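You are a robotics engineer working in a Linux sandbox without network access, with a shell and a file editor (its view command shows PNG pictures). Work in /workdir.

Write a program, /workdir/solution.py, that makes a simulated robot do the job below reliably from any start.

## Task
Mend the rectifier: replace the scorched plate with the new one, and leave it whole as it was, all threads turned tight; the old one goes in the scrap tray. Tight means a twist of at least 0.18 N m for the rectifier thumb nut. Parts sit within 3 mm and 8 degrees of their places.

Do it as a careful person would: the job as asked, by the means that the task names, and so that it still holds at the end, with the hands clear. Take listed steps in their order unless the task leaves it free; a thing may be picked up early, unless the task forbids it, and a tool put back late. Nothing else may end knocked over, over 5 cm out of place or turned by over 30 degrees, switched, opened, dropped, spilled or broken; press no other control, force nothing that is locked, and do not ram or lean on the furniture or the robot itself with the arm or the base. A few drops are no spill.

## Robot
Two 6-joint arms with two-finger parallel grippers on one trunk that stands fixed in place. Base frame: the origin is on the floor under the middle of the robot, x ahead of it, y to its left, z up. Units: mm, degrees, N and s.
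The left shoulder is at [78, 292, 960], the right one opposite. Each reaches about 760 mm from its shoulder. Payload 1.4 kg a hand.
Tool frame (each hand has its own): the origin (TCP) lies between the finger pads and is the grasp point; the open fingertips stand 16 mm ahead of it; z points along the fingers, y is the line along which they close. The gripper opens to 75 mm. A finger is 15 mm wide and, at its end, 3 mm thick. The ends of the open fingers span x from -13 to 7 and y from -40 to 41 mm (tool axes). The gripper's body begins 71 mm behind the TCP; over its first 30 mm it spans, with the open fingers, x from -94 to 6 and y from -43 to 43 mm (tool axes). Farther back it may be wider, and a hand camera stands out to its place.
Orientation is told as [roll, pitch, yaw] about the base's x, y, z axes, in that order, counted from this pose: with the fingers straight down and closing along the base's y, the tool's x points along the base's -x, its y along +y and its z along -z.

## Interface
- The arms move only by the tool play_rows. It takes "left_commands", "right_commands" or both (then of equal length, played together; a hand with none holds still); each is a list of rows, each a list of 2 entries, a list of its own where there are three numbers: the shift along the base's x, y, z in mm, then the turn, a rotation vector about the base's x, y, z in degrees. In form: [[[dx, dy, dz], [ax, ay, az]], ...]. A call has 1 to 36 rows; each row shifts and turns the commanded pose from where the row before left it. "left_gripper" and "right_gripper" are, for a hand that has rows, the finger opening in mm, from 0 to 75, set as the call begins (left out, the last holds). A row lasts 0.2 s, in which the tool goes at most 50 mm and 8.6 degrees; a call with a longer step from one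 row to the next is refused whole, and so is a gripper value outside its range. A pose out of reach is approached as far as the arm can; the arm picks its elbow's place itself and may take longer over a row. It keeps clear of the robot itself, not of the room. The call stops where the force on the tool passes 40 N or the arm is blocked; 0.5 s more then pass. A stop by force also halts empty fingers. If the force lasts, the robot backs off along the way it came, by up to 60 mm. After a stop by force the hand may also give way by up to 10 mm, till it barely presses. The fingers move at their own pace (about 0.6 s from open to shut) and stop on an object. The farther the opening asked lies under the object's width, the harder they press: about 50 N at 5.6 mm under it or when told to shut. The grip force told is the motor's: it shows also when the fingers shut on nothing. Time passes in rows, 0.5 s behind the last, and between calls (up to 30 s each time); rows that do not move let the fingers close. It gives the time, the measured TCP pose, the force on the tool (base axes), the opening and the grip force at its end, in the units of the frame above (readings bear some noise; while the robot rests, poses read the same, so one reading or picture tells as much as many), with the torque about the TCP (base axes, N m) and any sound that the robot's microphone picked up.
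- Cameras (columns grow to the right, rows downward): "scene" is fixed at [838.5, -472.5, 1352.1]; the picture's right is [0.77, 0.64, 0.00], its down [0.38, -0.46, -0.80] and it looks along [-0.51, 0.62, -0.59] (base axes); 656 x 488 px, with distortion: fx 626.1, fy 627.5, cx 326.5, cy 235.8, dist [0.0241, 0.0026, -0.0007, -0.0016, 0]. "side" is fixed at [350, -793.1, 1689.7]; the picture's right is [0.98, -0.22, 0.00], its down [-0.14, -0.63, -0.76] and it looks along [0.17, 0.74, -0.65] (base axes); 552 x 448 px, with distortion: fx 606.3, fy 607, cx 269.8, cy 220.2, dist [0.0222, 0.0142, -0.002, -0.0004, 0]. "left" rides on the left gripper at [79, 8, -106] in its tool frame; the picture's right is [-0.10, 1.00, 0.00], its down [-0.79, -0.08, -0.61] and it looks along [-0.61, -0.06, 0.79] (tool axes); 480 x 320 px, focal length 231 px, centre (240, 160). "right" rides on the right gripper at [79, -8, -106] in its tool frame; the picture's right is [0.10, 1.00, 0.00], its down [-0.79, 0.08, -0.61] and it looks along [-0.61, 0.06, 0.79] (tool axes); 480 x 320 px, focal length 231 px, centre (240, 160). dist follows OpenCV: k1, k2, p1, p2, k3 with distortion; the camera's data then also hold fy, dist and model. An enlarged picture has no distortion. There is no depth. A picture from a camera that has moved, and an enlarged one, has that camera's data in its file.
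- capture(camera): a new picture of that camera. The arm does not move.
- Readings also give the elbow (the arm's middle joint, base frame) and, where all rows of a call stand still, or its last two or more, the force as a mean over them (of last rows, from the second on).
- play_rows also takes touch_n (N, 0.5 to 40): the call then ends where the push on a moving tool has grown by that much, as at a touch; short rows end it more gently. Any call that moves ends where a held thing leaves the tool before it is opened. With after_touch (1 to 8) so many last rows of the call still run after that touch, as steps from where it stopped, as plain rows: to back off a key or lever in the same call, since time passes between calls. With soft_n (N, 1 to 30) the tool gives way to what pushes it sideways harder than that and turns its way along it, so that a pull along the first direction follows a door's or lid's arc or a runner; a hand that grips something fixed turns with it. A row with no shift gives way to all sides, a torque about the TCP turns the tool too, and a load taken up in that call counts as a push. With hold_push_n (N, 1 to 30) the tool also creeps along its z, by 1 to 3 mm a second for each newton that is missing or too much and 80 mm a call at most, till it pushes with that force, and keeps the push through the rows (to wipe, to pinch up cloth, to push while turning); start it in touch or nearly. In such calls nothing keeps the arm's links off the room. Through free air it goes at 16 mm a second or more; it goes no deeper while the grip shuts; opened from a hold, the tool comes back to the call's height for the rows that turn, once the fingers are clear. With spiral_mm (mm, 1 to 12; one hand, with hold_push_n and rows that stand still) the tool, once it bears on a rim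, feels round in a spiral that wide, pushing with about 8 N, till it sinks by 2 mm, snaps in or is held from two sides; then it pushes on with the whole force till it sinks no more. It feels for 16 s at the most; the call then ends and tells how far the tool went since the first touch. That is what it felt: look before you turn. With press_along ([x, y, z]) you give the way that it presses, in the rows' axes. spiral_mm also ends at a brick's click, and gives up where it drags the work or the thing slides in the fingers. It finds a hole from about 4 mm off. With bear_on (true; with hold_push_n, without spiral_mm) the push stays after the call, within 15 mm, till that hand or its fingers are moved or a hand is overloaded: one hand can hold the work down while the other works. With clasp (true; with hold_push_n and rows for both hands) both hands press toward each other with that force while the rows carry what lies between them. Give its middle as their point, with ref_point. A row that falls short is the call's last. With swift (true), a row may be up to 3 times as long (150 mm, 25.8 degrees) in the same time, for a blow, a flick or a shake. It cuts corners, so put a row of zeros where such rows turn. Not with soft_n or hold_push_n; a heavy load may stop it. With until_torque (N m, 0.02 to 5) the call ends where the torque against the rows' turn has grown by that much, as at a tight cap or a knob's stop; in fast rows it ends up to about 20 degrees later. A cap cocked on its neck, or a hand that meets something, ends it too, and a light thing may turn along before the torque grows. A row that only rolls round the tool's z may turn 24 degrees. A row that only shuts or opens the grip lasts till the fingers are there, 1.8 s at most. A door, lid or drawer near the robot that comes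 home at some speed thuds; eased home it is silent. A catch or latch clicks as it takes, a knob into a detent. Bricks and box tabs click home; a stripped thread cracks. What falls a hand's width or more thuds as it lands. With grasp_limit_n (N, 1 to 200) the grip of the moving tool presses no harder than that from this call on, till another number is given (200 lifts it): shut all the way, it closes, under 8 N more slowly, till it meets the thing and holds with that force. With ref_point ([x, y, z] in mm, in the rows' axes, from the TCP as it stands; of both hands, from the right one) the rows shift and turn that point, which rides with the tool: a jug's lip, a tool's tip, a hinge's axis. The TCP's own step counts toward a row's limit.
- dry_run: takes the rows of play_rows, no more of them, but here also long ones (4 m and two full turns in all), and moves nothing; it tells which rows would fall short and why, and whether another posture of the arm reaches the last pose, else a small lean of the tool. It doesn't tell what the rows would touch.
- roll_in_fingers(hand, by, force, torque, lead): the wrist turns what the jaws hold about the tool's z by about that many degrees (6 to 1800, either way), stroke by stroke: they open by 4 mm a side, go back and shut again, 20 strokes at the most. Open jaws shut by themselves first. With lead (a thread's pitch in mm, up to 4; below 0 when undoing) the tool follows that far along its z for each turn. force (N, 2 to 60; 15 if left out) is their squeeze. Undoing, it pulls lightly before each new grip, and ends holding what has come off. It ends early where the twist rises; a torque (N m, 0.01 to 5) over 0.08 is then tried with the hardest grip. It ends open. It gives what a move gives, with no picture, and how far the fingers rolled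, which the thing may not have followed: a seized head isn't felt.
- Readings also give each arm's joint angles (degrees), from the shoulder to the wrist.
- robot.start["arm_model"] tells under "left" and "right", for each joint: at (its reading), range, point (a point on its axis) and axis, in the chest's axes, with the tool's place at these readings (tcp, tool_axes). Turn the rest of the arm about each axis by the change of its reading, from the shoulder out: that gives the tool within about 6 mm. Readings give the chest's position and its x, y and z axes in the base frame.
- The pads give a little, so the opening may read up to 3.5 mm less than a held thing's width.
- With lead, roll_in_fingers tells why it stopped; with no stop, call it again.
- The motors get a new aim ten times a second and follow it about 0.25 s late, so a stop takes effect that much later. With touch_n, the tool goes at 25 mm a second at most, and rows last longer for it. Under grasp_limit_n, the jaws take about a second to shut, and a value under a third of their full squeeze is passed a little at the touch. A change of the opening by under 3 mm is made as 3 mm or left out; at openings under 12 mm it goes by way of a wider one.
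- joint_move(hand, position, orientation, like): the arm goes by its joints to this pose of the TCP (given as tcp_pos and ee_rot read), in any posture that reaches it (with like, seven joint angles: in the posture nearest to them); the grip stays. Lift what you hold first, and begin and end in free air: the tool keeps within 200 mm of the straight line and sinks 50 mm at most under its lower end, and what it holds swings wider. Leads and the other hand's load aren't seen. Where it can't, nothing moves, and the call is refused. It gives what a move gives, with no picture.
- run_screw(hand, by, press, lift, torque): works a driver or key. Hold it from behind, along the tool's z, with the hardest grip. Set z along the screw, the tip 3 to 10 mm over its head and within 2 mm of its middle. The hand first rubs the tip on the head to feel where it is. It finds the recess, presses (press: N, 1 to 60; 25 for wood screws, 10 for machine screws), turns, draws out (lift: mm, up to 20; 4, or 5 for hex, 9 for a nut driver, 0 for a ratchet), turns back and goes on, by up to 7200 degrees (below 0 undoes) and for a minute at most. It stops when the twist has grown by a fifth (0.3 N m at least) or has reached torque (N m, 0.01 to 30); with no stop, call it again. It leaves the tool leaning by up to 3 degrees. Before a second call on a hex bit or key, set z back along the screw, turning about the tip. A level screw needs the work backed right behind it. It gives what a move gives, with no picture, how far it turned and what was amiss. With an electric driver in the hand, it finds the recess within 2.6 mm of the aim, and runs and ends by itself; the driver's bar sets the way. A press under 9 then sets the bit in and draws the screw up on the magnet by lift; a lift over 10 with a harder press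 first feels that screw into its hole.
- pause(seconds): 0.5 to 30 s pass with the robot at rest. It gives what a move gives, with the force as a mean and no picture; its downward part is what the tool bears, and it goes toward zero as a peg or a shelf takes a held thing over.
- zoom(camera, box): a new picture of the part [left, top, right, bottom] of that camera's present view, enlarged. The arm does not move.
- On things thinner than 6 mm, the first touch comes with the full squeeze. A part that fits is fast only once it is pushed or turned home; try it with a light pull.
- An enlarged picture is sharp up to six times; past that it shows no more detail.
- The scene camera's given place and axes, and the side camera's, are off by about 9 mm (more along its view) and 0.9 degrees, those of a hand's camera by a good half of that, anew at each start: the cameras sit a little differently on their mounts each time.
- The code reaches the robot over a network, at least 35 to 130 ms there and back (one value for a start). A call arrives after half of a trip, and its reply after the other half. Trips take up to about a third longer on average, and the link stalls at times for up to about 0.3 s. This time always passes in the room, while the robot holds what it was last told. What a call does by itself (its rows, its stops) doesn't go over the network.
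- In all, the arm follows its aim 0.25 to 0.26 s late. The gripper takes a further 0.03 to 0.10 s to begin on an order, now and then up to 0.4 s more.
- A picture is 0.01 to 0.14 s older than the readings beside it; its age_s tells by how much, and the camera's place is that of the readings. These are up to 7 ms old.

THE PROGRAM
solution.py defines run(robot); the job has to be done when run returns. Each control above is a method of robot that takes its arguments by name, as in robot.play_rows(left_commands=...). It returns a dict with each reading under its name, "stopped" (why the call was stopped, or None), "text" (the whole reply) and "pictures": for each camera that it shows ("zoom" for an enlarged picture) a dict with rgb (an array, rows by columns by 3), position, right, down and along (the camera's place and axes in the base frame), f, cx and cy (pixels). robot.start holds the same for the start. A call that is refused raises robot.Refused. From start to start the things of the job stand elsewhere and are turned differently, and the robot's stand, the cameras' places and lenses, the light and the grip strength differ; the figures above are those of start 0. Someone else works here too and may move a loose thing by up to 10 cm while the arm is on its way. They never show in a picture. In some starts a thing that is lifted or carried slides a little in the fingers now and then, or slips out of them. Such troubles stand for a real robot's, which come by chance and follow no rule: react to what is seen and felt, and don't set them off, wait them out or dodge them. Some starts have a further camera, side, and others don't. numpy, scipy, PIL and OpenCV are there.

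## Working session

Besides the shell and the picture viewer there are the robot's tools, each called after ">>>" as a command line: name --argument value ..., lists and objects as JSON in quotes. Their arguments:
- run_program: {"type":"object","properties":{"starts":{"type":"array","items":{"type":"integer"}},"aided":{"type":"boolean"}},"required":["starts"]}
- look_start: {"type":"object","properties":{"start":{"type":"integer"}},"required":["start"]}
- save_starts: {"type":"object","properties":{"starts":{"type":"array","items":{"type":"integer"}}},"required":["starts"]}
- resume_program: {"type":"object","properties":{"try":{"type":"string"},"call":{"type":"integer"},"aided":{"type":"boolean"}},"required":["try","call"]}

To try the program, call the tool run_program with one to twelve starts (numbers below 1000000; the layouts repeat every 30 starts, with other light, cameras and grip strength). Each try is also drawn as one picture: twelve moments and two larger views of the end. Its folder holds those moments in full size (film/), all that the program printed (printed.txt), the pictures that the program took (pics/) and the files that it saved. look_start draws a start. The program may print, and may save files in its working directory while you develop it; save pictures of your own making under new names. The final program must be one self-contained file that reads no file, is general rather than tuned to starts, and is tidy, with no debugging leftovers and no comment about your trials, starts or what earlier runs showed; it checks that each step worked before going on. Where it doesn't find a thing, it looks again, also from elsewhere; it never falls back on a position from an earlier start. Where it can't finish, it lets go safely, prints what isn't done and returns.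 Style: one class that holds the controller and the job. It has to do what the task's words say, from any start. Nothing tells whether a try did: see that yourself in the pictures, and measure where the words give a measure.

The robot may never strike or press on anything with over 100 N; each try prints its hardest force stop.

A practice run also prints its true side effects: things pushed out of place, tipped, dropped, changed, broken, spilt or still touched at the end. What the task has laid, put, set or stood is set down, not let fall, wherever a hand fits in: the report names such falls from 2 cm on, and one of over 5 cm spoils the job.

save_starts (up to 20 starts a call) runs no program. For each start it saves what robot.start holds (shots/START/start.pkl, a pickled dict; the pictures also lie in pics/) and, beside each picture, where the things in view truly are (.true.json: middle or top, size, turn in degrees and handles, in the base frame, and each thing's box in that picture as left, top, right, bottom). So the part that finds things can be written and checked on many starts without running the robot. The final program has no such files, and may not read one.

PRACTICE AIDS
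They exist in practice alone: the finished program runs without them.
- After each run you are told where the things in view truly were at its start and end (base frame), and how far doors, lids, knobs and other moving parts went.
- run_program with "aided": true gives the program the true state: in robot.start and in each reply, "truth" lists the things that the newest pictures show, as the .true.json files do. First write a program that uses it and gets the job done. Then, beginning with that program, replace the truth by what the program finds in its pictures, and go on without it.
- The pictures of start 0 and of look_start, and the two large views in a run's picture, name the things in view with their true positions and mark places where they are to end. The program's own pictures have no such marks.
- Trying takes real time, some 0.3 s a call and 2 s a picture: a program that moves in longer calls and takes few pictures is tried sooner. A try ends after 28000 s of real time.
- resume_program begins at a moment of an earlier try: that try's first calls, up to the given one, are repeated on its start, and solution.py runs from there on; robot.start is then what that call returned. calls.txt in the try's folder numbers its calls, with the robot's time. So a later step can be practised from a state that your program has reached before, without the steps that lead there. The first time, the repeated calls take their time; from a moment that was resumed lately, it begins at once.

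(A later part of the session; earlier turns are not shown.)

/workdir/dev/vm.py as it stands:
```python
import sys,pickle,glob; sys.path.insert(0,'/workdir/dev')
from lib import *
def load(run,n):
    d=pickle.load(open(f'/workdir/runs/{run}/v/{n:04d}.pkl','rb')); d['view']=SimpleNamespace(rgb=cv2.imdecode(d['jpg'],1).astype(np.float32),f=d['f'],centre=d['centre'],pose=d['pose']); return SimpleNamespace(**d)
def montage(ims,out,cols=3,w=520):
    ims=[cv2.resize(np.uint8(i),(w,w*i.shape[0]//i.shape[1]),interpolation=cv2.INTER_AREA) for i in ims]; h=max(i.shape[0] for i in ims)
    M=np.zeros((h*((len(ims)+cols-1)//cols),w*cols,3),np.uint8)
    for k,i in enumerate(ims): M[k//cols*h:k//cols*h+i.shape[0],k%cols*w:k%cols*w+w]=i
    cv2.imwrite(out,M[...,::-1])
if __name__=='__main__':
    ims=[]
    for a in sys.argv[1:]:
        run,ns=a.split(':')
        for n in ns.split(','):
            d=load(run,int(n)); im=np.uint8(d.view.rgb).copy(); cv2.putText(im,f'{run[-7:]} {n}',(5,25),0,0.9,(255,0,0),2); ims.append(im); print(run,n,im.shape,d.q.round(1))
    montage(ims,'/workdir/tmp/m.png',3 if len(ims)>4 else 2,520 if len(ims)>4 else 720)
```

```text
truly, at the end (base frame, mm): black lug middle [468.0, 199.0, 776.0], turned -45.0 degrees; rectifier plate middle [477.0, 208.0, 784.0], turned -45.0 degrees; rectifier plate middle [477.0, 208.0, 800.0], turned -45.0 degrees; new plate middle [477.0, 208.0, 816.0], turned -45.0 degrees; rectifier plate middle [477.0, 209.0, 832.0], turned -46.0 degrees; red lug middle [467.0, 199.0, 840.0], turned -46.0 degrees; stack insulator middle [477.0, 209.0, 848.0], turned -52.0 degrees; pressure ring middle [477.0, 209.0, 856.0], turned -37.0 degrees; rectifier thumb nut middle [477.0, 208.0, 867.0], turned -103.0 degrees; scorched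 plate middle [553.0, 105.0, 748.0], turned -23.0 degrees; scrap top [555.0, 105.0, 744.0], turned -51.0 degrees; plate rest middle [366.0, 310.0, 751.0], turned -45.0 degrees; rectifier block middle [477.0, 208.0, 809.0], turned -45.0 degrees; vacuum tube middle [477.0, 385.0, 789.0], turned -45.0 degrees; vacuum tube middle [513.0, 350.0, 785.0], turned -45.0 degrees; vacuum tube middle [442.0, 421.0, 787.0], turned -45.0 degrees
truly, parts that move: winder spindle turns from 0 (shut) to 360 (open) degrees: 0 at the start, 0 to 0 on the way, 0 at the end; counter reset key slides from 0 (shut) to 2 (open) mm: -0 at the start, -0 to -0 on the way, -0 at the end
 [-3.3, -0.4, 3.0] T 0.15
 408  870.1     < tighten  -> False 
 409  873.7     tighten 120.6 52.6 -77.4 [..]
 411  876.2       twist 0.18 aim 90.9 is 92.5 tip S[  0.5  -2.9 123.9]y92 gap 24.7 F [0.1, 0.1, 5.1] T 0.18
 412  878.0       twist 0.18 aim 84.9 is 86.0 tip S[  0.1  -3.  123.5]y86 gap 24.3 F [-2.9, 1.0, 3.6] T 0.19
 413  879.8       twist 0.33 aim 78.9 is 80.8 tip S[ -0.2  -2.1 123.7]y81 gap 24.2 F [-0.5, -0.9, 6.8] T 0.33
 414  881.3       twist 0.37 aim 72.9 is 75.4 tip S[ -0.4  -2.4 123.6]y75 gap 24.3 F [-1.9, -0.6, 3.9] T 0.37
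 415  882.7     < tighten  -> True 
 416  884.1     < release 44 -> None tip S[ -0.5  -2.3 124. ]y76 gap 44.3 F [-1.2, 0.8, 0.0] T 0.01
 416  884.1   inspect 7.5
 418  888.8     stack [476.2 207.2 739.6] d [-0.   0.5 -0. ] fix [ 0.  -0.2 -0.3] yaw -44.3 (-1, 0, 1) q=0.92
 419  888.8     insp plate 40 0.0 q=0.91
 419  888.8     insp plate 56 -0.2 q=0.87
 419  888.8     insp new plate 72 0.0 q=0.86
 419  888.8     insp plate 88 -0.6 q=0.92
 419  888.8     insp red lug 96 -1.5 q=0.80
 419  888.8   < inspect  -> view 
 419  888.8   < see_on_stud view thumb nut -> S[  0.    0.  120.2]y0 
 419  888.8 withdraw 
The rectifier is mended.
 420  893.8 END
====================================================================================================================================================================================================================================================================================================================================================================================================================================================================================================================================================================================================================================================================================================================================================================================================================================================================================================================================================================================================================================================================================================================================================================================================================================================================================================================================================

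start 94: the program ran to its end; ended at 967 s after 463 calls; force stops 0; side effects: none; picture: runs/031_start94/film.png
truly, at the start (base frame, mm): black lug middle [503.0, 93.0, 776.0], turned -45.0 degrees; rectifier plate middle [513.0, 103.0, 784.0], turned -45.0 degrees; rectifier plate middle [513.0, 103.0, 800.0], turned -45.0 degrees; new plate middle [403.0, 205.0, 760.0], turned -45.0 degrees; rectifier plate middle [513.0, 103.0, 832.0], turned -45.0 degrees; red lug middle [503.0, 93.0, 840.0], turned -45.0 degrees; stack insulator middle [513.0, 103.0, 848.0], turned -45.0 degrees; pressure ring middle [513.0, 103.0, 856.0], turned -45.0 degrees; rectifier thumb nut middle [513.0, 103.0, 867.0], turned -45.0 degrees; scorched plate middle [513.0, 103.0, 816.0], turned -45.0 degrees; scrap top [566.0, -52.0, 744.0], turned -33.0 degrees; plate rest middle [403.0, 205.0, 751.0], turned -45.0 degrees; vacuum tube middle [442.0, 350.0, 785.0], turned -45.0 degrees; vacuum tube middle [477.0, 315.0, 787.0], turned -45.0 degrees; vacuum tube middle [513.0, 279.0, 789.0], turned -45.0 degrees; vacuum tube middle [548.0, 244.0, 785.0], turned -45.0 degrees
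truly, at the end (base frame, mm): black lug middle [503.0, 93.0, 776.0], turned -46.0 degrees; rectifier plate middle [513.0, 102.0, 784.0], turned -46.0 degrees; rectifier plate middle [513.0, 102.0, 800.0], turned -46.0 degrees; new plate middle [512.0, 102.0, 816.0], turned -46.0 degrees; rectifier plate middle [512.0, 102.0, 832.0], turned -47.0 degrees; red lug middle [502.0, 93.0, 840.0], turned -48.0 degrees; stack insulator middle [512.0, 102.0, 848.0], turned -41.0 degrees; pressure ring middle [512.0, 102.0, 856.0], turned -41.0 degrees; rectifier thumb nut middle [512.0, 102.0, 867.0], turned -126.0 degrees; scorched plate middle [554.0, -38.0, 748.0], turned -37.0 degrees; scrap top [566.0, -52.0, 744.0], turned -33.0 degrees; plate rest middle [401.0, 205.0, 751.0], turned -45.0 degrees; rectifier block middle [512.0, 102.0, 809.0], turned -46.0 degrees; vacuum tube middle [513.0, 279.0, 789.0], turned -45.0 degrees; vacuum tube middle [477.0, 315.0, 787.0], turned -45.0 degrees; vacuum tube middle [548.0, 244.0, 785.0], turned -45.0 degrees
truly, parts that move: winder spindle turns from 0 (shut) to 360 (open) degrees: 0 at the start, 0 to 0 on the way, 0 at the end

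 453  949.5       twist 0.21 aim 73.6 is 75.7 tip S[ -0.8  -2.6 125.4]y76 gap 24.4 F [-0.5, 0.0, 4.8] T 0.21
 454  951.3       twist 0.19 aim 67.6 is 69.6 tip S[ -1.2  -3.  125.3]y70 gap 24.4 F [-0.3, -0.2, 3.8] T 0.19
 455  952.9       twist 0.26 aim 61.6 is 63.9 tip S[ -1.7  -2.7 125.3]y64 gap 24.2 F [-0.9, -0.3, 5.0] T 0.26
 456  954.7       twist 0.32 aim 55.6 is 58.4 tip S[ -1.7  -2.9 125.5]y58 gap 24.2 F [0.0, 0.4, 4.6] T 0.32
 457  956.5       twist 0.40 aim 49.6 is 52.8 tip S[ -2.   -2.7 125.3]y53 gap 24.2 F [0.5, -1.3, 4.4] T 0.4
 458  957.9     < tighten  -> True 
 459  958.9     < release 44 -> None tip S[ -2.8  -3.9 125.9]y53 gap 44.2 F [-1.7, 0.6, -0.6] T 0.0
 459  958.9   inspect 7.5
 461  962.8     stack [509.5 114.2 740.2] d [ 0.1  1.  -0.1] fix [ 0.  -0.5  0. ] yaw -42.8 (-1, 0, 1) q=0.91
 462  962.8     insp plate 40 -0.9 q=0.68
 462  962.8     insp plate 56 -0.0 q=0.84
 462  962.8     insp new plate 72 0.0 q=0.84
 462  962.8     insp plate 88 -0.9 q=0.89
 462  962.8     insp red lug 96 0.1 q=0.85
 462  962.8   < inspect  -> view 
 462  962.8   < see_on_stud view thumb nut -> S[  0.    0.  121.5]y0 
 462  962.8 withdraw 
The rectifier is mended.
 463  967.1 END
==================================================================================================================================================================================================================================================================================================================================================================================================================================================================================================================================================================================================================================================================================================================================================================================================================================================================================================================================================================================================================================================================================================================================================================================================================================================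==================================================================================================

start 100: the program ran to its end; ended at 954 s after 451 calls; force stops 0; side effects: none; picture: runs/031_start100/film.png
truly, at the start (base frame, mm): black lug middle [468.0, 58.0, 776.0], turned -45.0 degrees; rectifier plate middle [477.0, 67.0, 784.0], turned -45.0 degrees; plate spacer middle [477.0, 67.0, 792.0], turned -45.0 degrees; rectifier plate middle [477.0, 67.0, 800.0], turned -45.0 degrees; plate spacer middle [477.0, 67.0, 808.0], turned -45.0 degrees; new plate middle [368.0, 170.0, 760.0], turned -45.0 degrees; plate spacer middle [477.0, 67.0, 824.0], turned -45.0 degrees; rectifier plate middle [477.0, 67.0, 832.0], turned -45.0 degrees; red lug middle [468.0, 58.0, 840.0], turned -45.0 degrees; stack insulator middle [477.0, 67.0, 848.0], turned -45.0 degrees; pressure ring middle [477.0, 67.0, 856.0], turned -45.0 degrees; rectifier thumb nut middle [477.0, 67.0, 867.0], turned -45.0 degrees; scorched plate middle [477.0, 67.0, 816.0], turned -45.0 degrees; scrap top [578.0, -48.0, 744.0], turned -8.0 degrees; plate rest middle [368.0, 170.0, 751.0], turned -45.0 degrees; vacuum tube middle [406.0, 315.0, 785.0], turned -45.0 degrees
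truly, at the end (base frame, mm): black lug middle [465.0, 59.0, 776.0], turned -49.0 degrees; rectifier plate middle [475.0, 68.0, 784.0], turned -49.0 degrees; plate spacer middle [475.0, 68.0, 792.0], turned -49.0 degrees; rectifier plate middle [475.0, 68.0, 800.0], turned -49.0 degrees; plate spacer middle [475.0, 68.0, 808.0], turned -49.0 degrees; new plate middle [475.0, 67.0, 816.0], turned -49.0 degrees; plate spacer middle [475.0, 68.0, 824.0], turned -44.0 degrees; rectifier plate middle [475.0, 68.0, 832.0], turned -50.0 degrees; red lug middle [465.0, 59.0, 840.0], turned -51.0 degrees; stack insulator middle [475.0, 68.0, 848.0], turned -64.0 degrees; pressure ring middle [475.0, 68.0, 856.0], turned -42.0 degrees; rectifier thumb nut middle [476.0, 68.0, 867.0], turned -101.0 degrees; scorched plate middle [564.0, -45.0, 748.0], turned -24.0 degrees; scrap top [578.0, -48.0, 744.0], turned -8.0 degrees; plate rest middle [366.0, 170.0, 751.0], turned -45.0 degrees; vacuum tube middle [477.0, 244.0, 789.0], turned -45.0 degrees
 -1.6, 0.8] T 0.19
 439  930.2       twist 0.30 aim -44.8 is -42.1 tip S[ -2.1   1.7 125.4]y-42 gap 24.8 F [-1.0, 0.3, 3.6] T 0.3
 440  931.8       twist 0.31 aim -48.8 is -45.9 tip S[ -2.3   2.9 125.4]y-46 gap 24.8 F [-0.6, 1.4, 3.4] T 0.31
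 441  933.2     < tighten  -> False 
 442  936.9     tighten 120.5 36.4 -93.6 [..]
 444  939.9       twist 0.34 aim 75.2 is 77.2 tip S[ -1.7  -3.7 125.3]y77 gap 24.5 F [-0.6, -1.3, 4.8] T 0.34
 445  941.8       twist 0.34 aim 69.2 is 71.9 tip S[ -2.1  -3.5 125.2]y72 gap 24.5 F [-0.2, 0.5, 4.0] T 0.34
 446  943.2     < tighten  -> True 
 447  944.3     < release 44 -> None tip S[ -1.5  -3.8 126.4]y72 gap 44.4 F [0.5, -0.6, 0.5] T 0.04
 447  944.3   inspect 7.5
 449  948.8     stack [468.9  76.7 739.7] d [-0.6  0.8 -0.1] fix [ 0.3 -0.3 -0.5] yaw -44.8 (-1, 0, 1) q=0.88
 450  948.8     insp plate 40 -3.1 q=0.89
 450  948.8     insp plate 56 -0.1 q=0.88
 450  948.8     insp new plate 72 -0.0 q=0.89
 450  948.8     insp plate 88 -1.9 q=0.92
 450  948.8     insp red lug 96 -0.6 q=0.91
 450  948.8   < inspect  -> view 
 450  948.8   < see_on_stud view thumb nut -> S[  0.    0.  121.5]y0 
 450  948.8 withdraw 
The rectifier is mended.
 451  953.7 END
====================================================================================================================================================================================================================================================================================================================================================================================================================================================================================================================================================================================================================================================================================================================================================================================================================================================================================================================================================================================================================================================================================================================================================================================================================================================================================================================================================
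```

```bash
cd /workdir; for r in runs/031_*; do echo $r; grep -h '^Trouble' $r/printed.txt | sort | uniq -c; done; cat dev/yw.py dev/tr.py; python dev/yw.py 031_start98,031_start90,031_start106 | cut -c1-200
```

```text
runs/031_start100
runs/031_start102
      1 Trouble: the fingers missed the red lug
runs/031_start106
runs/031_start107
      1 Trouble: stopped in row 17 (left hand): the held thing left the tool; the commanded pose is now the measured one
      6 Trouble: the hand cannot get at the thumb nut
runs/031_start111
runs/031_start117
      1 Trouble: stopped in row 12 (left hand): the held thing left the tool; the commanded pose is now the measured one
      1 Trouble: the hand does not come to rest at its place
      5 Trouble: the thumb nut does not stay in one place
runs/031_start90
      1 Trouble: stopped in row 12 (left hand): the held thing left the tool; the commanded pose is now the measured one
      2 Trouble: stopped in row 13 (left hand): the held thing left the tool; the commanded pose is now the measured one
      1 Trouble: stopped in row 14 (left hand): the held thing left the tool; the commanded pose is now the measured one
runs/031_start92
runs/031_start93
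runs/031_start94
runs/031_start98
      6 Trouble: the hand does not come to rest at its place
runs/031_start99
"""yw.py run [from to]: true yaw of block and the plates/lug on the stud, whenever one changes"""
import sys,os,re,pickle,numpy as np
def rows(run):
    out=[]
    for f in sorted(os.listdir(f'/workdir/runs/{run}/v')):
        d=pickle.load(open(f'/workdir/runs/{run}/v/{f}','rb'))
        if d['truth']: out.append((int(f[:4]),d['truth']))
    return out
def ctx(run):
    c={}; cur=''
    for l in open(f'/workdir/runs/{run}/printed.txt'):
        m=re.match(r'\s*(\d+)\s+[\d.]+\s+(take_off|put_on|pick_up|screw_on|inspect|tighten|park|recover|scrap )(.*)',l)
        if m: c[int(m[1])]=(m[2]+m[3])[:22]
    return c
for run in sys.argv[1].split(','):
    a,b=(int(sys.argv[2]),int(sys.argv[3])) if len(sys.argv)>2 else (0,9999)
    c=ctx(run); st={}; B=None; print('==',run)
    for n,tr in rows(run):
        for t in tr:
            if t['name']=='rectifier block': B=t
        if B is None: continue
        ch=[]; new={'B':B['yaw']+45}
        for t in tr:
            if 'centre' in t and ('plate' in t['name'] and 'spacer' not in t['name'] or 'lug' in t['name']) and np.hypot(*np.subtract(t['centre'],B['centre'])[:2])<20 and t['centre'][2]<860:
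                k=('L' if 'lug' in t['name'] else 'P')+str(int(round((t['centre'][2]-744)/8)*8)); new[k]=(t['yaw']+45+180)%360-180
                if k=='L96': new['tilt']=t['tilt']
        for k,v in new.items():
            if abs(st.get(k,0)-v)>=(1 if k!='tilt' else 2): ch.append(f'{k}={v:.0f}'); st[k]=v
        if ch and a<=n<=b: print(n,c[max([k for k in c if k<n],default=min(c))],'|',*ch)
"""tr.py run [from to]: changes of the true things, in the S frame of the start's block"""
import sys,os; sys.path.insert(0,'/workdir/dev')
from vm import *
run=sys.argv[1]; a,b=(int(sys.argv[2]),int(sys.argv[3])) if len(sys.argv)>2 else (0,9999)
S=None; prev={}
for f in sorted(os.listdir(f'/workdir/runs/{run}/v')):
    d=load(run,int(f[:4]))
    if not d.truth: continue
    if S is None:
        for t in d.truth:
            if t['name']=='rectifier thumb nut': S=level(t['centre'][:2]+[740],-45)
        if S is None: continue
    for t in d.truth:
        if 'centre' not in t: continue
        p=np.r_[apply(inv(S),t['centre']),t.get('yaw',0)+45,t.get('tilt',0)]; n=t['name']
        old=prev.setdefault(n,[]); per=360 if 'lug' in n else 90
        if not any(np.linalg.norm(o[:3]-p[:3])<1.6 and (abs(wrap(o[3]-p[3],per))<3 or 'nut' in n or 'ring' in n or 'spacer' in n or 'insul' in n) for o in old):
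            if a<=int(f[:4])<=b: print(f[:4],n,p)
            old.append(p)
== 031_start98
131 park thumb nut | B=87 L32=80 P40=80 P56=80 P88=80 L96=80 P72=80
159 park insulator | tilt=9
== 031_start90
119 recover  | B=4 L32=4 P40=4 P56=4 P88=4 L96=4 P72=4
129 recover  | B=6 L32=5 P40=5 P56=5 P88=5 L96=5 P72=5
139 recover  | B=8 L32=7 P40=7 P56=7 P88=7 L96=7 P72=7
150 recover  | L32=8 P40=8 P56=8 P88=8 L96=8 P72=8
189 park insulator | L96=9 tilt=8
240 scrap scorched plate | L32=7 P40=7 P56=7
264 put_on new plate | P72=7
302 put_on plate | P88=7
319 put_on red lug | L96=7 tilt=4
336 put_on insulator | tilt=0
384 screw_on  | B=9
401 screw_on  | B=8
== 031_start106
156 park insulator | L96=-4 tilt=5
276 put_on red lug | L96=0 tilt=10
294 put_on insulator | tilt=0
343 screw_on  | L96=-1
353 screw_on  | P88=-1
383 tighten 122.4 30.6 -99 | P72=-1
407 tighten 122.1 30.6 -99 | L32=-1 P40=-1 P56=-1
448 inspect 7.5 | B=-9 L32=-9 P40=-9 P56=-10 P72=-10 P88=-10 L96=-10
```

```bash
cd /workdir && grep -v 'bench ' runs/031_start98/printed.txt | sed -n 1,110p | cut -c1-190
```

```text
   0    0.0 recover 
   0    0.0   let_go 
   0    0.0 clear_right_arm 
   1    4.2 calibrate 
   1    4.2   find_stack 
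   5    8.2     stack [547.3 128.8 739.4] d [  4.7 -11.3   3.6] fix [-0.  0. -0.] yaw 42.3 (-1, 0, 1) q=0.85
   7   14.2   stack [552.5 131.5 738.9] d [ 5.2  2.8 -0.5] fix [-0.1  0.   0.1] yaw -45.7 (-1, 0, 1) q=0.95
   9   19.7   stack [553.7 134.3 738.2] d [ 1.2  2.8 -0.7] fix [-0.1 -0.3  0.4] yaw -44.1 (-1, 0, 1) q=0.92
  11   23.3   stack [553.4 134.1 738.3] d [-0.3 -0.3  0.2] fix [ 0.1  0.3 -0. ] yaw -44.4 (-1, 0, 1) q=0.94
  18   36.0   calibrate_fingers 
  22   38.1   < calibrate_fingers  -> True 
  24   42.1   stack [553.2 134.  738.4] d [0.1 0.1 0.5] fix [ 0.  -0.3  0. ] yaw -44.3 (-1, 0, 1) q=0.94
  26   47.1   stack [553.6 133.8 738.6] d [ 0.4 -0.2  0.2] fix [0.1 0.3 0.1] yaw -44.4 (-1, 0, 1) q=0.94
  28   52.5   stack [553.4 134.2 738.6] d [-0.2  0.4 -0.1] fix [ 0.1 -0.2  0.3] yaw -44.3 (-1, 0, 1) q=0.93
  28   52.5   find scrap tray
  30   56.2     look_closely scrap tray 0.6
  32   60.0     < look_closely  -> True 
  32   60.0   find new plate
  35   62.9     look_closely new plate 0.6
  37   67.9     < look_closely  -> True 
  43   76.5   < parking_pose <itertools.product object at 0x7f3db261fc40> -> S[ -44. -104.    6.]y-0 
  43   76.5   < parking_pose <itertools.product object at 0x7f3db266bb00> -> S[ -84. -104.    3.]y-0 
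  43   76.5   < parking_pose <itertools.product object at 0x7f3db261fc40> -> S[  -4. -104.    3.]y-0 
  43   76.5   < parking_pose <itertools.product object at 0x7f3db246b200> -> S[-124.  -88.    3.]y-0 
  43   76.5   < parking_pose <itertools.product object at 0x7f3db246b300> -> S[-172.   -96.     2.8]y-0 
  43   76.5   < parking_pose <itertools.product object at 0x7f3db246b440> -> S[ 28.  -96.    3.8]y-0 
  43   76.5 take_apart 
  43   76.5   bring thumb nut park
  43   76.5     take_off thumb nut
  43   76.5       unscrew 
  45   80.2         stack [553.3 134.  738.8] d [-0.1 -0.2  0.2] fix [0.  0.2 0.3] yaw -44.5 (-1, 0, 1) q=0.93
  45   80.2         < nut_arc  -> (-73.6,31.4) 
  47   83.7         stack [553.  134.2 738.9] d [-0.3  0.2  0.1] fix [ 0.1 -0.   0.5] yaw -44.5 (-1, 0, 1) q=0.92
  47   83.7         < see_on_stud view thumb nut -> S[  0.   0. 120.]y-0 
  53   97.4         < settle S[ -3.5   1.9 125. ]y-29 (2.5,2.5,2.2) -> None tip S[ -3.9   1.4 125.6]y-29 gap 44.1 F [-0.3, 0.6, 0.9] T -0.01
  54  101.5         < stroke -73.6 31.4 120.0 12.0 -> None tip S[ -2.   -2.8 125.8]y75 gap 24.7 F [-4.4, 2.0, -0.4] T -0.01
  56  109.1         < stroke -73.6 31.4 120.3 0 -> None tip S[ -1.5  -3.4 126.8]y75 gap 24.3 F [-1.3, 1.3, -0.7] T -0.02
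  58  116.6         < stroke -73.6 31.4 120.6 0 -> None tip S[ -1.4  -3.3 126.3]y75 gap 24.7 F [-2.7, 1.5, -0.2] T -0.06
  60  119.8         stack [553.1 134.3 739. ] d [0.  0.1 0.1] fix [-0.1 -0.   0.3] yaw -44.4 (-1, 0, 1) q=0.92
  60  119.8         < see_on_stud view thumb nut -> S[  0.    0.  121.8]y0 
  61  124.9         < stroke -73.6 31.4 121.8 0 -> None tip S[ -1.7  -3.3 128.9]y75 gap 24.3 F [-1.2, 0.6, -0.9] T -0.02
  63  132.1         < stroke -73.6 31.4 122.1 0 -> None tip S[ -1.4  -3.6 127.7]y75 gap 24.7 F [-1.2, -0.4, 0.5] T -0.02
  65  139.3         < stroke -73.6 31.4 122.4 0 -> None tip S[ -1.5  -3.2 129.2]y75 gap 24.3 F [-4.7, 0.8, 0.7] T -0.05
  67  142.6         stack [552.9 133.9 739.1] d [-0.1 -0.4  0.1] fix [0.  0.2 0.3] yaw -44.5 (-1, 0, 1) q=0.91
  67  142.6         < see_on_stud view thumb nut -> S[  0.    0.  122.3]y-0 
  68  147.1         < stroke -73.6 31.4 122.3 0 -> None tip S[ -2.3  -3.6 131.3]y75 gap 24.3 F [-3.8, 1.4, -0.3] T -0.06
  70  155.2         < stroke -73.6 31.4 122.6 0 -> None tip S[ -1.9  -3.6 128.1]y75 gap 24.7 F [-1.2, 0.1, 0.0] T -0.02
  72  162.4         < stroke -73.6 31.4 122.9 0 -> None tip S[ -1.8  -2.6 128.2]y75 gap 24.3 F [-2.1, 1.8, 0.1] T -0.05
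  74  165.6         stack [552.9 134.2 739.1] d [-0.1  0.3  0.1] fix [ 0.  -0.1  0.2] yaw -44.5 (-1, 0, 1) q=0.92
  74  165.6         < see_on_stud view thumb nut -> S[  0.    0.  123.2]y0 
  75  170.7         < stroke -73.6 31.4 123.2 0 -> None tip S[ -1.4  -3.2 127.9]y75 gap 24.7 F [-2.9, 0.3, 0.1] T -0.04
  77  177.9         < stroke -73.6 31.4 123.5 0 -> None tip S[ -1.7  -3.8 130.4]y75 gap 23.9 F [-3.5, 0.6, 0.3] T -0.03
  79  185.1         < stroke -73.6 31.4 123.8 0 -> None tip S[ -1.6  -4.3 128.6]y75 gap 24.7 F [-3.2, 1.5, -0.2] T -0.08
  81  189.2         stack [552.8 134.3 739.3] d [-0.1  0.1  0.2] fix [-0.  -0.   0.6] yaw -44.5 (-1, 0, 1) q=0.92
  81  189.2         < see_on_stud view thumb nut -> S[  0.    0.  123.6]y-0 
  82  194.2         < stroke -73.6 31.4 123.6 0 -> None tip S[ -1.9  -3.  130.2]y75 gap 24.3 F [0.0, -0.1, -0.4] T -0.04
  84  201.4         < stroke -73.6 31.4 123.9 0 -> None tip S[ -1.7  -3.6 129.9]y75 gap 24.7 F [-0.4, -0.8, 0.2] T -0.1
  87  210.1         < stroke -73.6 31.4 124.2 0 -> None tip S[ -2.   -3.9 131.4]y75 gap 24.3 F [-0.1, -0.4, 0.1] T -0.07
  89  213.3         stack [552.8 134.4 739.6] d [-0.   0.1  0.2] fix [-0.1 -0.   0.8] yaw -44.5 (-1, 0, 1) q=0.92
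  89  213.3         < see_on_stud view thumb nut -> S[  0.    0.  125.4]y-0 
  90  218.2         < stroke -73.6 31.4 125.4 0 -> None tip S[ -1.9  -3.5 131.2]y75 gap 24.7 F [-3.8, 1.5, -2.2] T -0.07
  92  221.4         < comes_off 125.7 31.4 -> False tip S[ -1.6  -3.7 131.1]y76 gap 24.7 F [3.2, -1.1, 4.2] T 0.03
  94  228.6         < stroke -73.6 31.4 125.7 0 -> None tip S[ -1.7  -4.3 129.6]y75 gap 24.3 F [-2.6, 0.6, -0.4] T -0.07
  96  231.8         < comes_off 126.0 31.4 -> False tip S[ -1.7  -4.2 129.7]y76 gap 24.3 F [3.7, -1.5, 3.9] T 0.02
  98  239.1         < stroke -73.6 31.4 126.0 0 -> None tip S[ -1.7  -3.8 131.1]y75 gap 24.3 F [-3.0, 1.5, -0.3] T -0.05
 100  242.2         < comes_off 126.3 31.4 -> False tip S[ -1.8  -3.8 131.2]y76 gap 24.3 F [-2.2, 0.9, 0.4] T 0.02
 102  245.4         stack [552.6 134.6 739.7] d [-0.2  0.2  0.1] fix [ 0.1 -0.1  0.5] yaw -44.5 (-1, 0, 1) q=0.92
 102  245.4         < see_on_stud view thumb nut -> S[  0.    0.  125.9]y0 
 103  250.1         < stroke -73.6 31.4 125.9 0 -> None tip S[ -1.1  -3.7 130. ]y75 gap 24.7 F [-1.4, -0.4, 1.1] T -0.07
 105  253.7         < comes_off 126.2 31.4 -> False tip S[ -1.   -3.6 130.1]y76 gap 24.7 F [0.5, 0.3, 0.6] T 0.01
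 107  260.9         < stroke -73.6 31.4 126.2 0 -> None tip S[ -1.4  -4.4 129.8]y75 gap 24.3 F [-3.4, 1.1, -0.6] T -0.04
 109  264.1         < comes_off 126.5 31.4 -> False tip S[ -1.3  -4.8 129.9]y76 gap 24.3 F [3.8, -1.3, 3.2] T -0.01
 111  271.3         < stroke -73.6 31.4 126.5 0 -> None tip S[ -1.7  -4.6 134.5]y75 gap 24.7 F [-1.9, 0.9, -0.3] T -0.07
 113  274.5         < comes_off 126.8 31.4 -> False tip S[ -2.1  -3.8 130.4]y76 gap 24.7 F [-1.1, -0.1, 1.6] T 0.03
 115  277.7         stack [552.5 134.7 739.8] d [-0.1  0.   0.1] fix [ 0.  -0.   0.4] yaw -44.6 (-1, 0, 1) q=0.92
 115  277.7         < see_on_stud view thumb nut -> S[  0.    0.  127.5]y-0 
 116  282.9         < stroke -73.6 31.4 127.5 0 -> None tip S[ -4.   -5.8 130.6]y73 gap 24.7 F [-2.4, 2.3, 0.1] T -0.46
 118  286.2         < comes_off 127.0 31.4 -> False tip S[ -2.6  -6.9 130.9]y76 gap 24.7 F [2.5, -1.4, 2.9] T -0.01
 120  293.4         < stroke -73.6 31.4 127.0 0 -> None tip S[ -3.9 -10.4 133.8]y75 gap 23.9 F [-3.5, 1.5, 0.4] T -0.05
 122  296.8         < comes_off 127.0 31.4 -> False tip S[ -3.9 -10.7 134.3]y76 gap 23.9 F [-0.8, -0.2, 3.2] T -0.02
 125  305.4         < stroke -73.6 31.4 127.0 0 -> None tip S[ -4.  -10.5 132.1]y75 gap 24.7 F [-4.7, 1.9, 0.6] T -0.03
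 126  307.2         < comes_off 127.0 31.4 -> True tip S[ -4.2 -10.4 137.3]y75 gap 24.7 F [-2.3, 0.8, -2.3] T 0.0
 127  309.0       < lift_off  -> None tip S[ -0.5  -5.2 153.1]y75 gap 24.7 F [0.0, -0.2, 0.0] T 0.02
 127  309.0     park thumb nut
 127  309.0       < parking_pose [..] -> S[ -42.5 -103.9    6. ]y0 
 129  316.4       < release  -> None tip S[ -44.9 -102.6    6.1]y1 gap 47.9 F [0.4, -0.4, 0.6] T -0.01
 131  318.0   bring pressure ring park
 131  318.0     take_off pressure ring
 133  322.5       stack [548.9 132.2 739.7] d [-3.6 -2.4 -0.1] fix [0.8 0.4 0.5] yaw -54.6 (-1, 0, 1) q=0.92
 133  322.5       < see_on_stud view pressure ring -> S[  0.    0.  113.1]y0 
 135  325.0       stack [548.4 131.4 739.7] d [-0.5 -0.9  0. ] fix [0.2 0.4 0.1] yaw -54.8 (-1, 0, 1) q=0.94
 142  340.4       < settle S[ -3.5  -2.  113.5]y30 (1.6,2.0,1.3) -> None tip S[ -3.7  -2.4 113.5]y30 gap 50.9 F [-3.3, 0.5, -1.4] T -0.01
 143  341.8       < grasp pressure ring S[  0.    0.  111.5]y30 G[-4.  0.  2.]y0p0 -> None tip S[ -3.1  -1.6 113.9]y30 gap 25.1 F [-0.5, 0.5, 0.2] T 0.0
 144  344.4       < lift_off  -> None tip S[ -3.4  -1.3 148.8]y30 gap 25.1 F [0.7, 1.2, -0.3] T -0.01
 144  344.4     park pressure ring
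 144  344.4       < parking_pose [..] -> S[ -62.6 -111.1    3.4]y-0 
 146  350.1       < release  -> None tip S[ -64.7 -111.5    3.1]y1 gap 50.2 F [0.1, 0.0, 0.6] T 0.03
 148  351.7   bring insulator park
 148  351.7     take_off insulator
 150  356.0       stack [548.3 131.9 739.6] d [-0.1  0.5 -0.1] fix [ 0.1 -0.2  0.3] yaw -54.5 (-1, 0, 1) q=0.94
 150  356.0       < see_on_stud view insulator -> S[  0.   0. 104.]y0 
 152  358.6       stack [548.2 131.6 739.4] d [-0.  -0.3 -0.2] fix [-0.   0.1  0.2] yaw -54.6 (-1, 0, 1) q=0.95
 154  362.7       < grasp insulator S[  0.    0.  103.5]y30 G[-4.  0.  2.]y0p0 -> None tip S[ -2.7  -1.7 106.3]y30 gap 22.0 F [0.7, -0.5, 0.1] T 0.01
 155  365.6       < lift_off  -> None tip S[ -2.5  -0.6 149.5]y30 gap 22.0 F [0.5, 0.2, 0.1] T 0.01
 155  365.6     park insulator
 155  365.6       < parking_pose [..] -> S[ 16.3 -96.6   3.8]y0 
 157  371.4       < release  -> None tip S[ 16.3 -95.7   4.8]y1 gap 46.0 F [0.2, 1.0, 0.5] T 0.03
 159  373.0   bring red lug park
 159  373.0     take_off red lug
 161  377.0       stack [547.3 130.7 739.2] d [-0.9 -0.9 -0.3] fix [0.4 0.5 0.1] yaw -54.8 (-1, 0, 1) q=0.94
```

View /workdir/runs/031_start98/film.png

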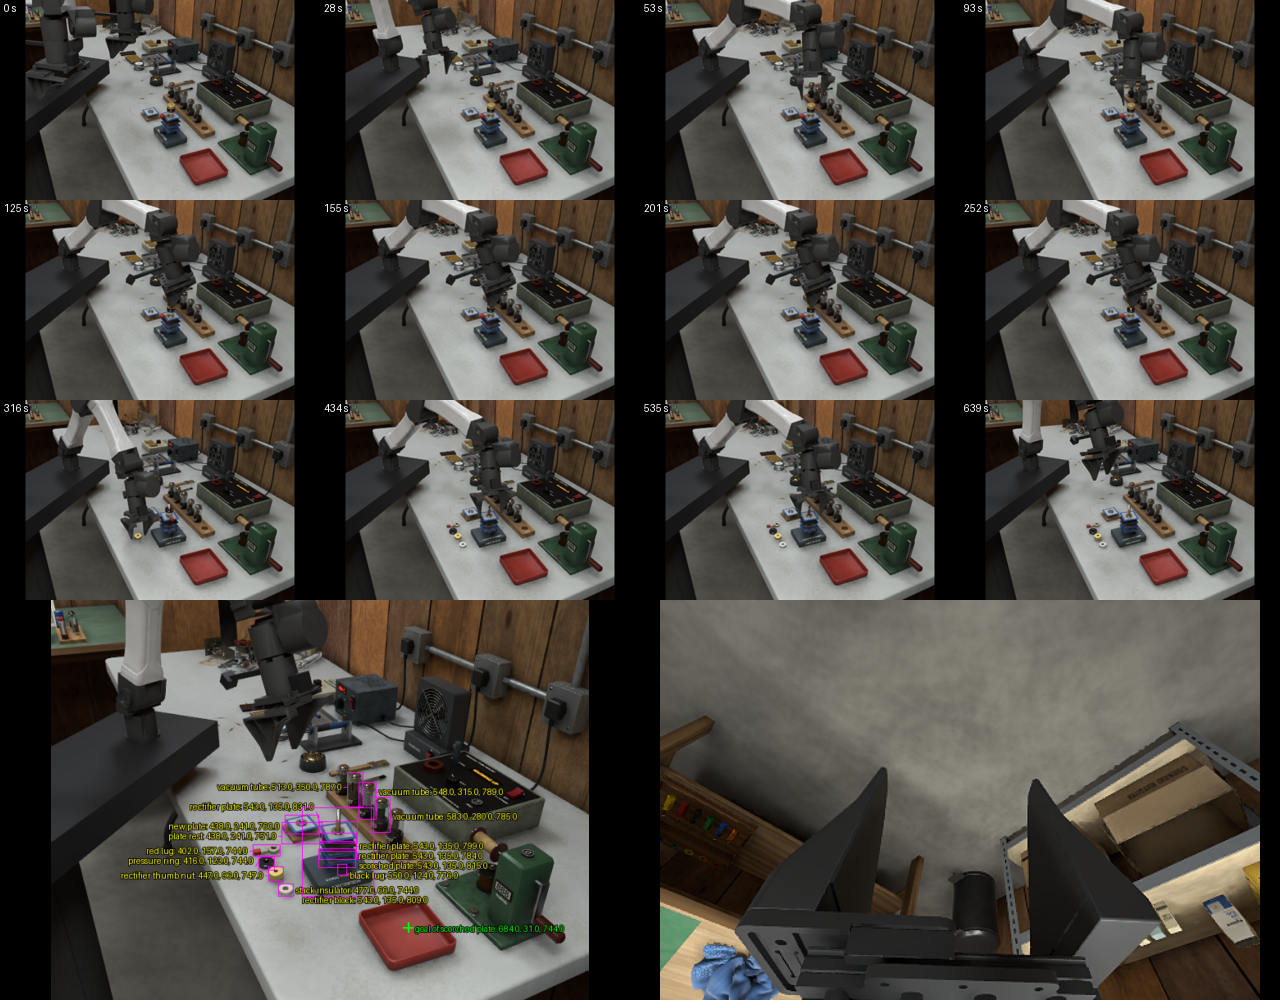

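```bash
cd /workdir && awk '$1>=103 && $1<=127' runs/031_start98/plays.txt | cut -c1-200; ls runs/031_start98 runs/031_start98/film; sed -n 110,128p runs/031_start98/calls.txt | cut -c1-200
```

```text
103 16 [ 20.3  55.5  44.   68.1 105.6  45.5] [-0.06 -0.97  2.07 -1.74 -0.31 -1.22] [-0.1  0.2 -0.9] 24.7 [-1.4, -0.4, 1.1]
104 6 [ 20.1  56.8  41.3  70.2 105.8  46.8] [-0.2  -0.13  2.5  -2.23 -0.14  0.05] [-0.3  1.3 -9.9] 24.7 [-5.4, 2.1, -3.5]
105 4 [ 20.3  56.1  42.7  69.2 105.8  46.8] [-0.07 -0.33  0.89 -0.72 -0.09  0.03] [-0.   0.3 -1.2] 24.7 [0.5, 0.3, 0.6]
106 12 [ 16.7  56.4  42.3  70.6  73.6 -57.9] [-0.04 -1.03  2.39 -1.73  0.09  0.54] [-0.8  0.  -1.9] 43.7 [0.5, -1.2, 0.1]
107 16 [ 20.3  55.4  44.1  68.2 105.4  45.7] [-0.08 -1.03  2.27 -1.75 -0.52 -1.04] [-0.4 -0.6 -1.4] 24.3 [-3.4, 1.1, -0.6]
108 6 [ 20.2  56.2  42.4  69.6 105.7  46.9] [-0.09 -0.74  3.73 -2.89 -0.22  0.18] [ -0.6  -0.3 -10.3] 24.3 [0.7, -0.1, -1.9]
109 4 [ 20.3  56.2  42.6  69.5 105.7  46.9] [-0.02 -0.27  0.85 -0.51 -0.24  0.17] [-0.3 -0.9 -1.6] 24.3 [3.8, -1.3, 3.2]
110 12 [ 16.7  56.4  42.2  70.9  73.6 -57.8] [-0.04 -1.03  2.38 -1.54  0.11  0.66] [-1.6 -0.4 -1.9] 44.5 [-4.0, 0.6, -0.9]
111 16 [ 20.2  55.1  43.7  68.8 105.4  46. ] [-0.1  -1.38  1.95 -1.22 -0.51 -0.74] [-0.7 -0.7  2.9] 24.7 [-1.9, 0.9, -0.3]
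112 5 [ 20.2  56.1  40.9  71.1 105.7  46.4] [-0.14 -0.89  2.31 -1.51 -0.2  -0.34] [-1.5  0.2 -2.8] 24.7 [-2.8, 1.0, -1.6]
113 5 [ 20.2  56.   42.9  69.3 105.7  46.5] [-0.12 -0.49  1.24 -0.79 -0.22 -0.23] [-1.1  0.  -1.4] 24.7 [-1.1, -0.1, 1.6]
114 12 [ 16.7  56.7  41.3  71.4  73.5 -58.1] [-0.04 -0.75  1.6  -1.09 -0.01  0.37] [-0.7 -0.2 -0.7] 43.7 [0.5, -0.4, -0.5]
116 16 [ 20.3  55.3  44.1  68.6 105.1  43.4] [-0.02 -1.2   2.68 -1.72 -0.82 -3.33] [-3. -2. -2.] 24.7 [-2.4, 2.3, 0.1]
117 6 [ 20.4  57.1  40.4  71.5 105.3  46.1] [ 0.07  0.12  1.91 -1.14 -0.63 -0.66] [-1.8 -3.3 -9.8] 24.7 [2.6, -1.4, 0.2]
118 4 [ 20.4  56.   42.7  69.9 105.4  46.5] [ 0.06 -0.49  1.11 -0.26 -0.52 -0.25] [-1.6 -3.  -1.1] 24.7 [2.5, -1.4, 2.9]
119 12 [ 16.7  56.3  41.4  71.3  73.6 -58.1] [-0.02 -1.13  1.77 -1.22  0.09  0.34] [-0.3  0.2  1.8] 43.7 [0.3, -0.7, -0.1]
120 16 [ 20.4  55.5  42.9  70.3 104.4  45.8] [ 0.05 -0.99  1.33  0.18 -1.5  -0.94] [-2.9 -6.5  1.8] 23.9 [-3.5, 1.5, 0.4]
121 6 [ 20.4  56.6  40.1  72.6 104.7  46.5] [ 0.07 -0.4   1.58 -0.08 -1.22 -0.25] [-3.  -6.2 -4.3] 23.9 [-3.5, 0.8, -2.2]
122 5 [ 20.5  55.9  42.   71.2 104.8  46.7] [ 0.16 -0.57  0.41  1.04 -1.13 -0.05] [-2.9 -6.8  2.3] 23.9 [-0.8, -0.2, 3.2]
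123 12 [ 16.6  56.6  40.5  71.9  73.6 -58. ] [-0.12 -0.82  0.86 -0.65  0.07  0.44] [-0.1  1.2  3.3] 44.1 [0.1, -1.5, 2.1]
124 4 [ 16.7  57.4  39.8  72.5  73.6 -58.8] [-0.06 -0.02  0.17 -0.03  0.08 -0.37] [-0.7  0.8 -0.7] 44.1 [-1.5, 0.4, -1.9]
125 16 [ 20.5  55.4  43.4  69.9 104.6  45.9] [ 0.12 -1.06  1.85 -0.21 -1.33 -0.84] [-3.  -6.7  0.1] 24.7 [-4.7, 1.9, 0.6]
126 6 [ 20.4  56.5  40.2  72.6 104.7  46.5] [ 0.11 -0.52  1.68 -0.06 -1.18 -0.25] [-3.3 -6.5 -3.7] 24.7 [-2.3, 0.8, -2.3]
127 6 [ 20.4  57.6  34.5  75.7 105.6  45.9] [ 0.11 -0.33  0.61 -0.42 -0.19 -0.24] [ 0.5 -1.4  0.1] 24.7 [0.0, -0.2, 0.0]
runs/031_start98:
calls.txt
ck131.pkl
ck148.pkl
ck159.pkl
ck171.pkl
ck190.pkl
ck209.pkl
ck228.pkl
ck247.pkl
ck266.pkl
ck43.pkl
film
film.png
pics
plays.txt
printed.txt
solution.py
v

runs/031_start98/film:
00_0s.png
01_28s.png
02_53s.png
03_93s.png
04_125s.png
05_155s.png
06_201s.png
07_252s.png
08_316s.png
09_434s.png
10_535s.png
11_639s.png
110 267.3 s play_rows
111 271.3 s play_rows
112 272.9 s play_rows
113 274.5 s play_rows
114 277.7 s play_rows
115 277.8 s zoom
116 282.9 s play_rows
117 284.8 s play_rows
118 286.2 s play_rows
119 289.4 s play_rows
120 293.4 s play_rows
121 295.2 s play_rows
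122 296.8 s play_rows
123 300.0 s play_rows
124 301.4 s play_rows
125 305.4 s play_rows
126 307.2 s play_rows
127 309.0 s play_rows
128 315.4 s play_rows
```

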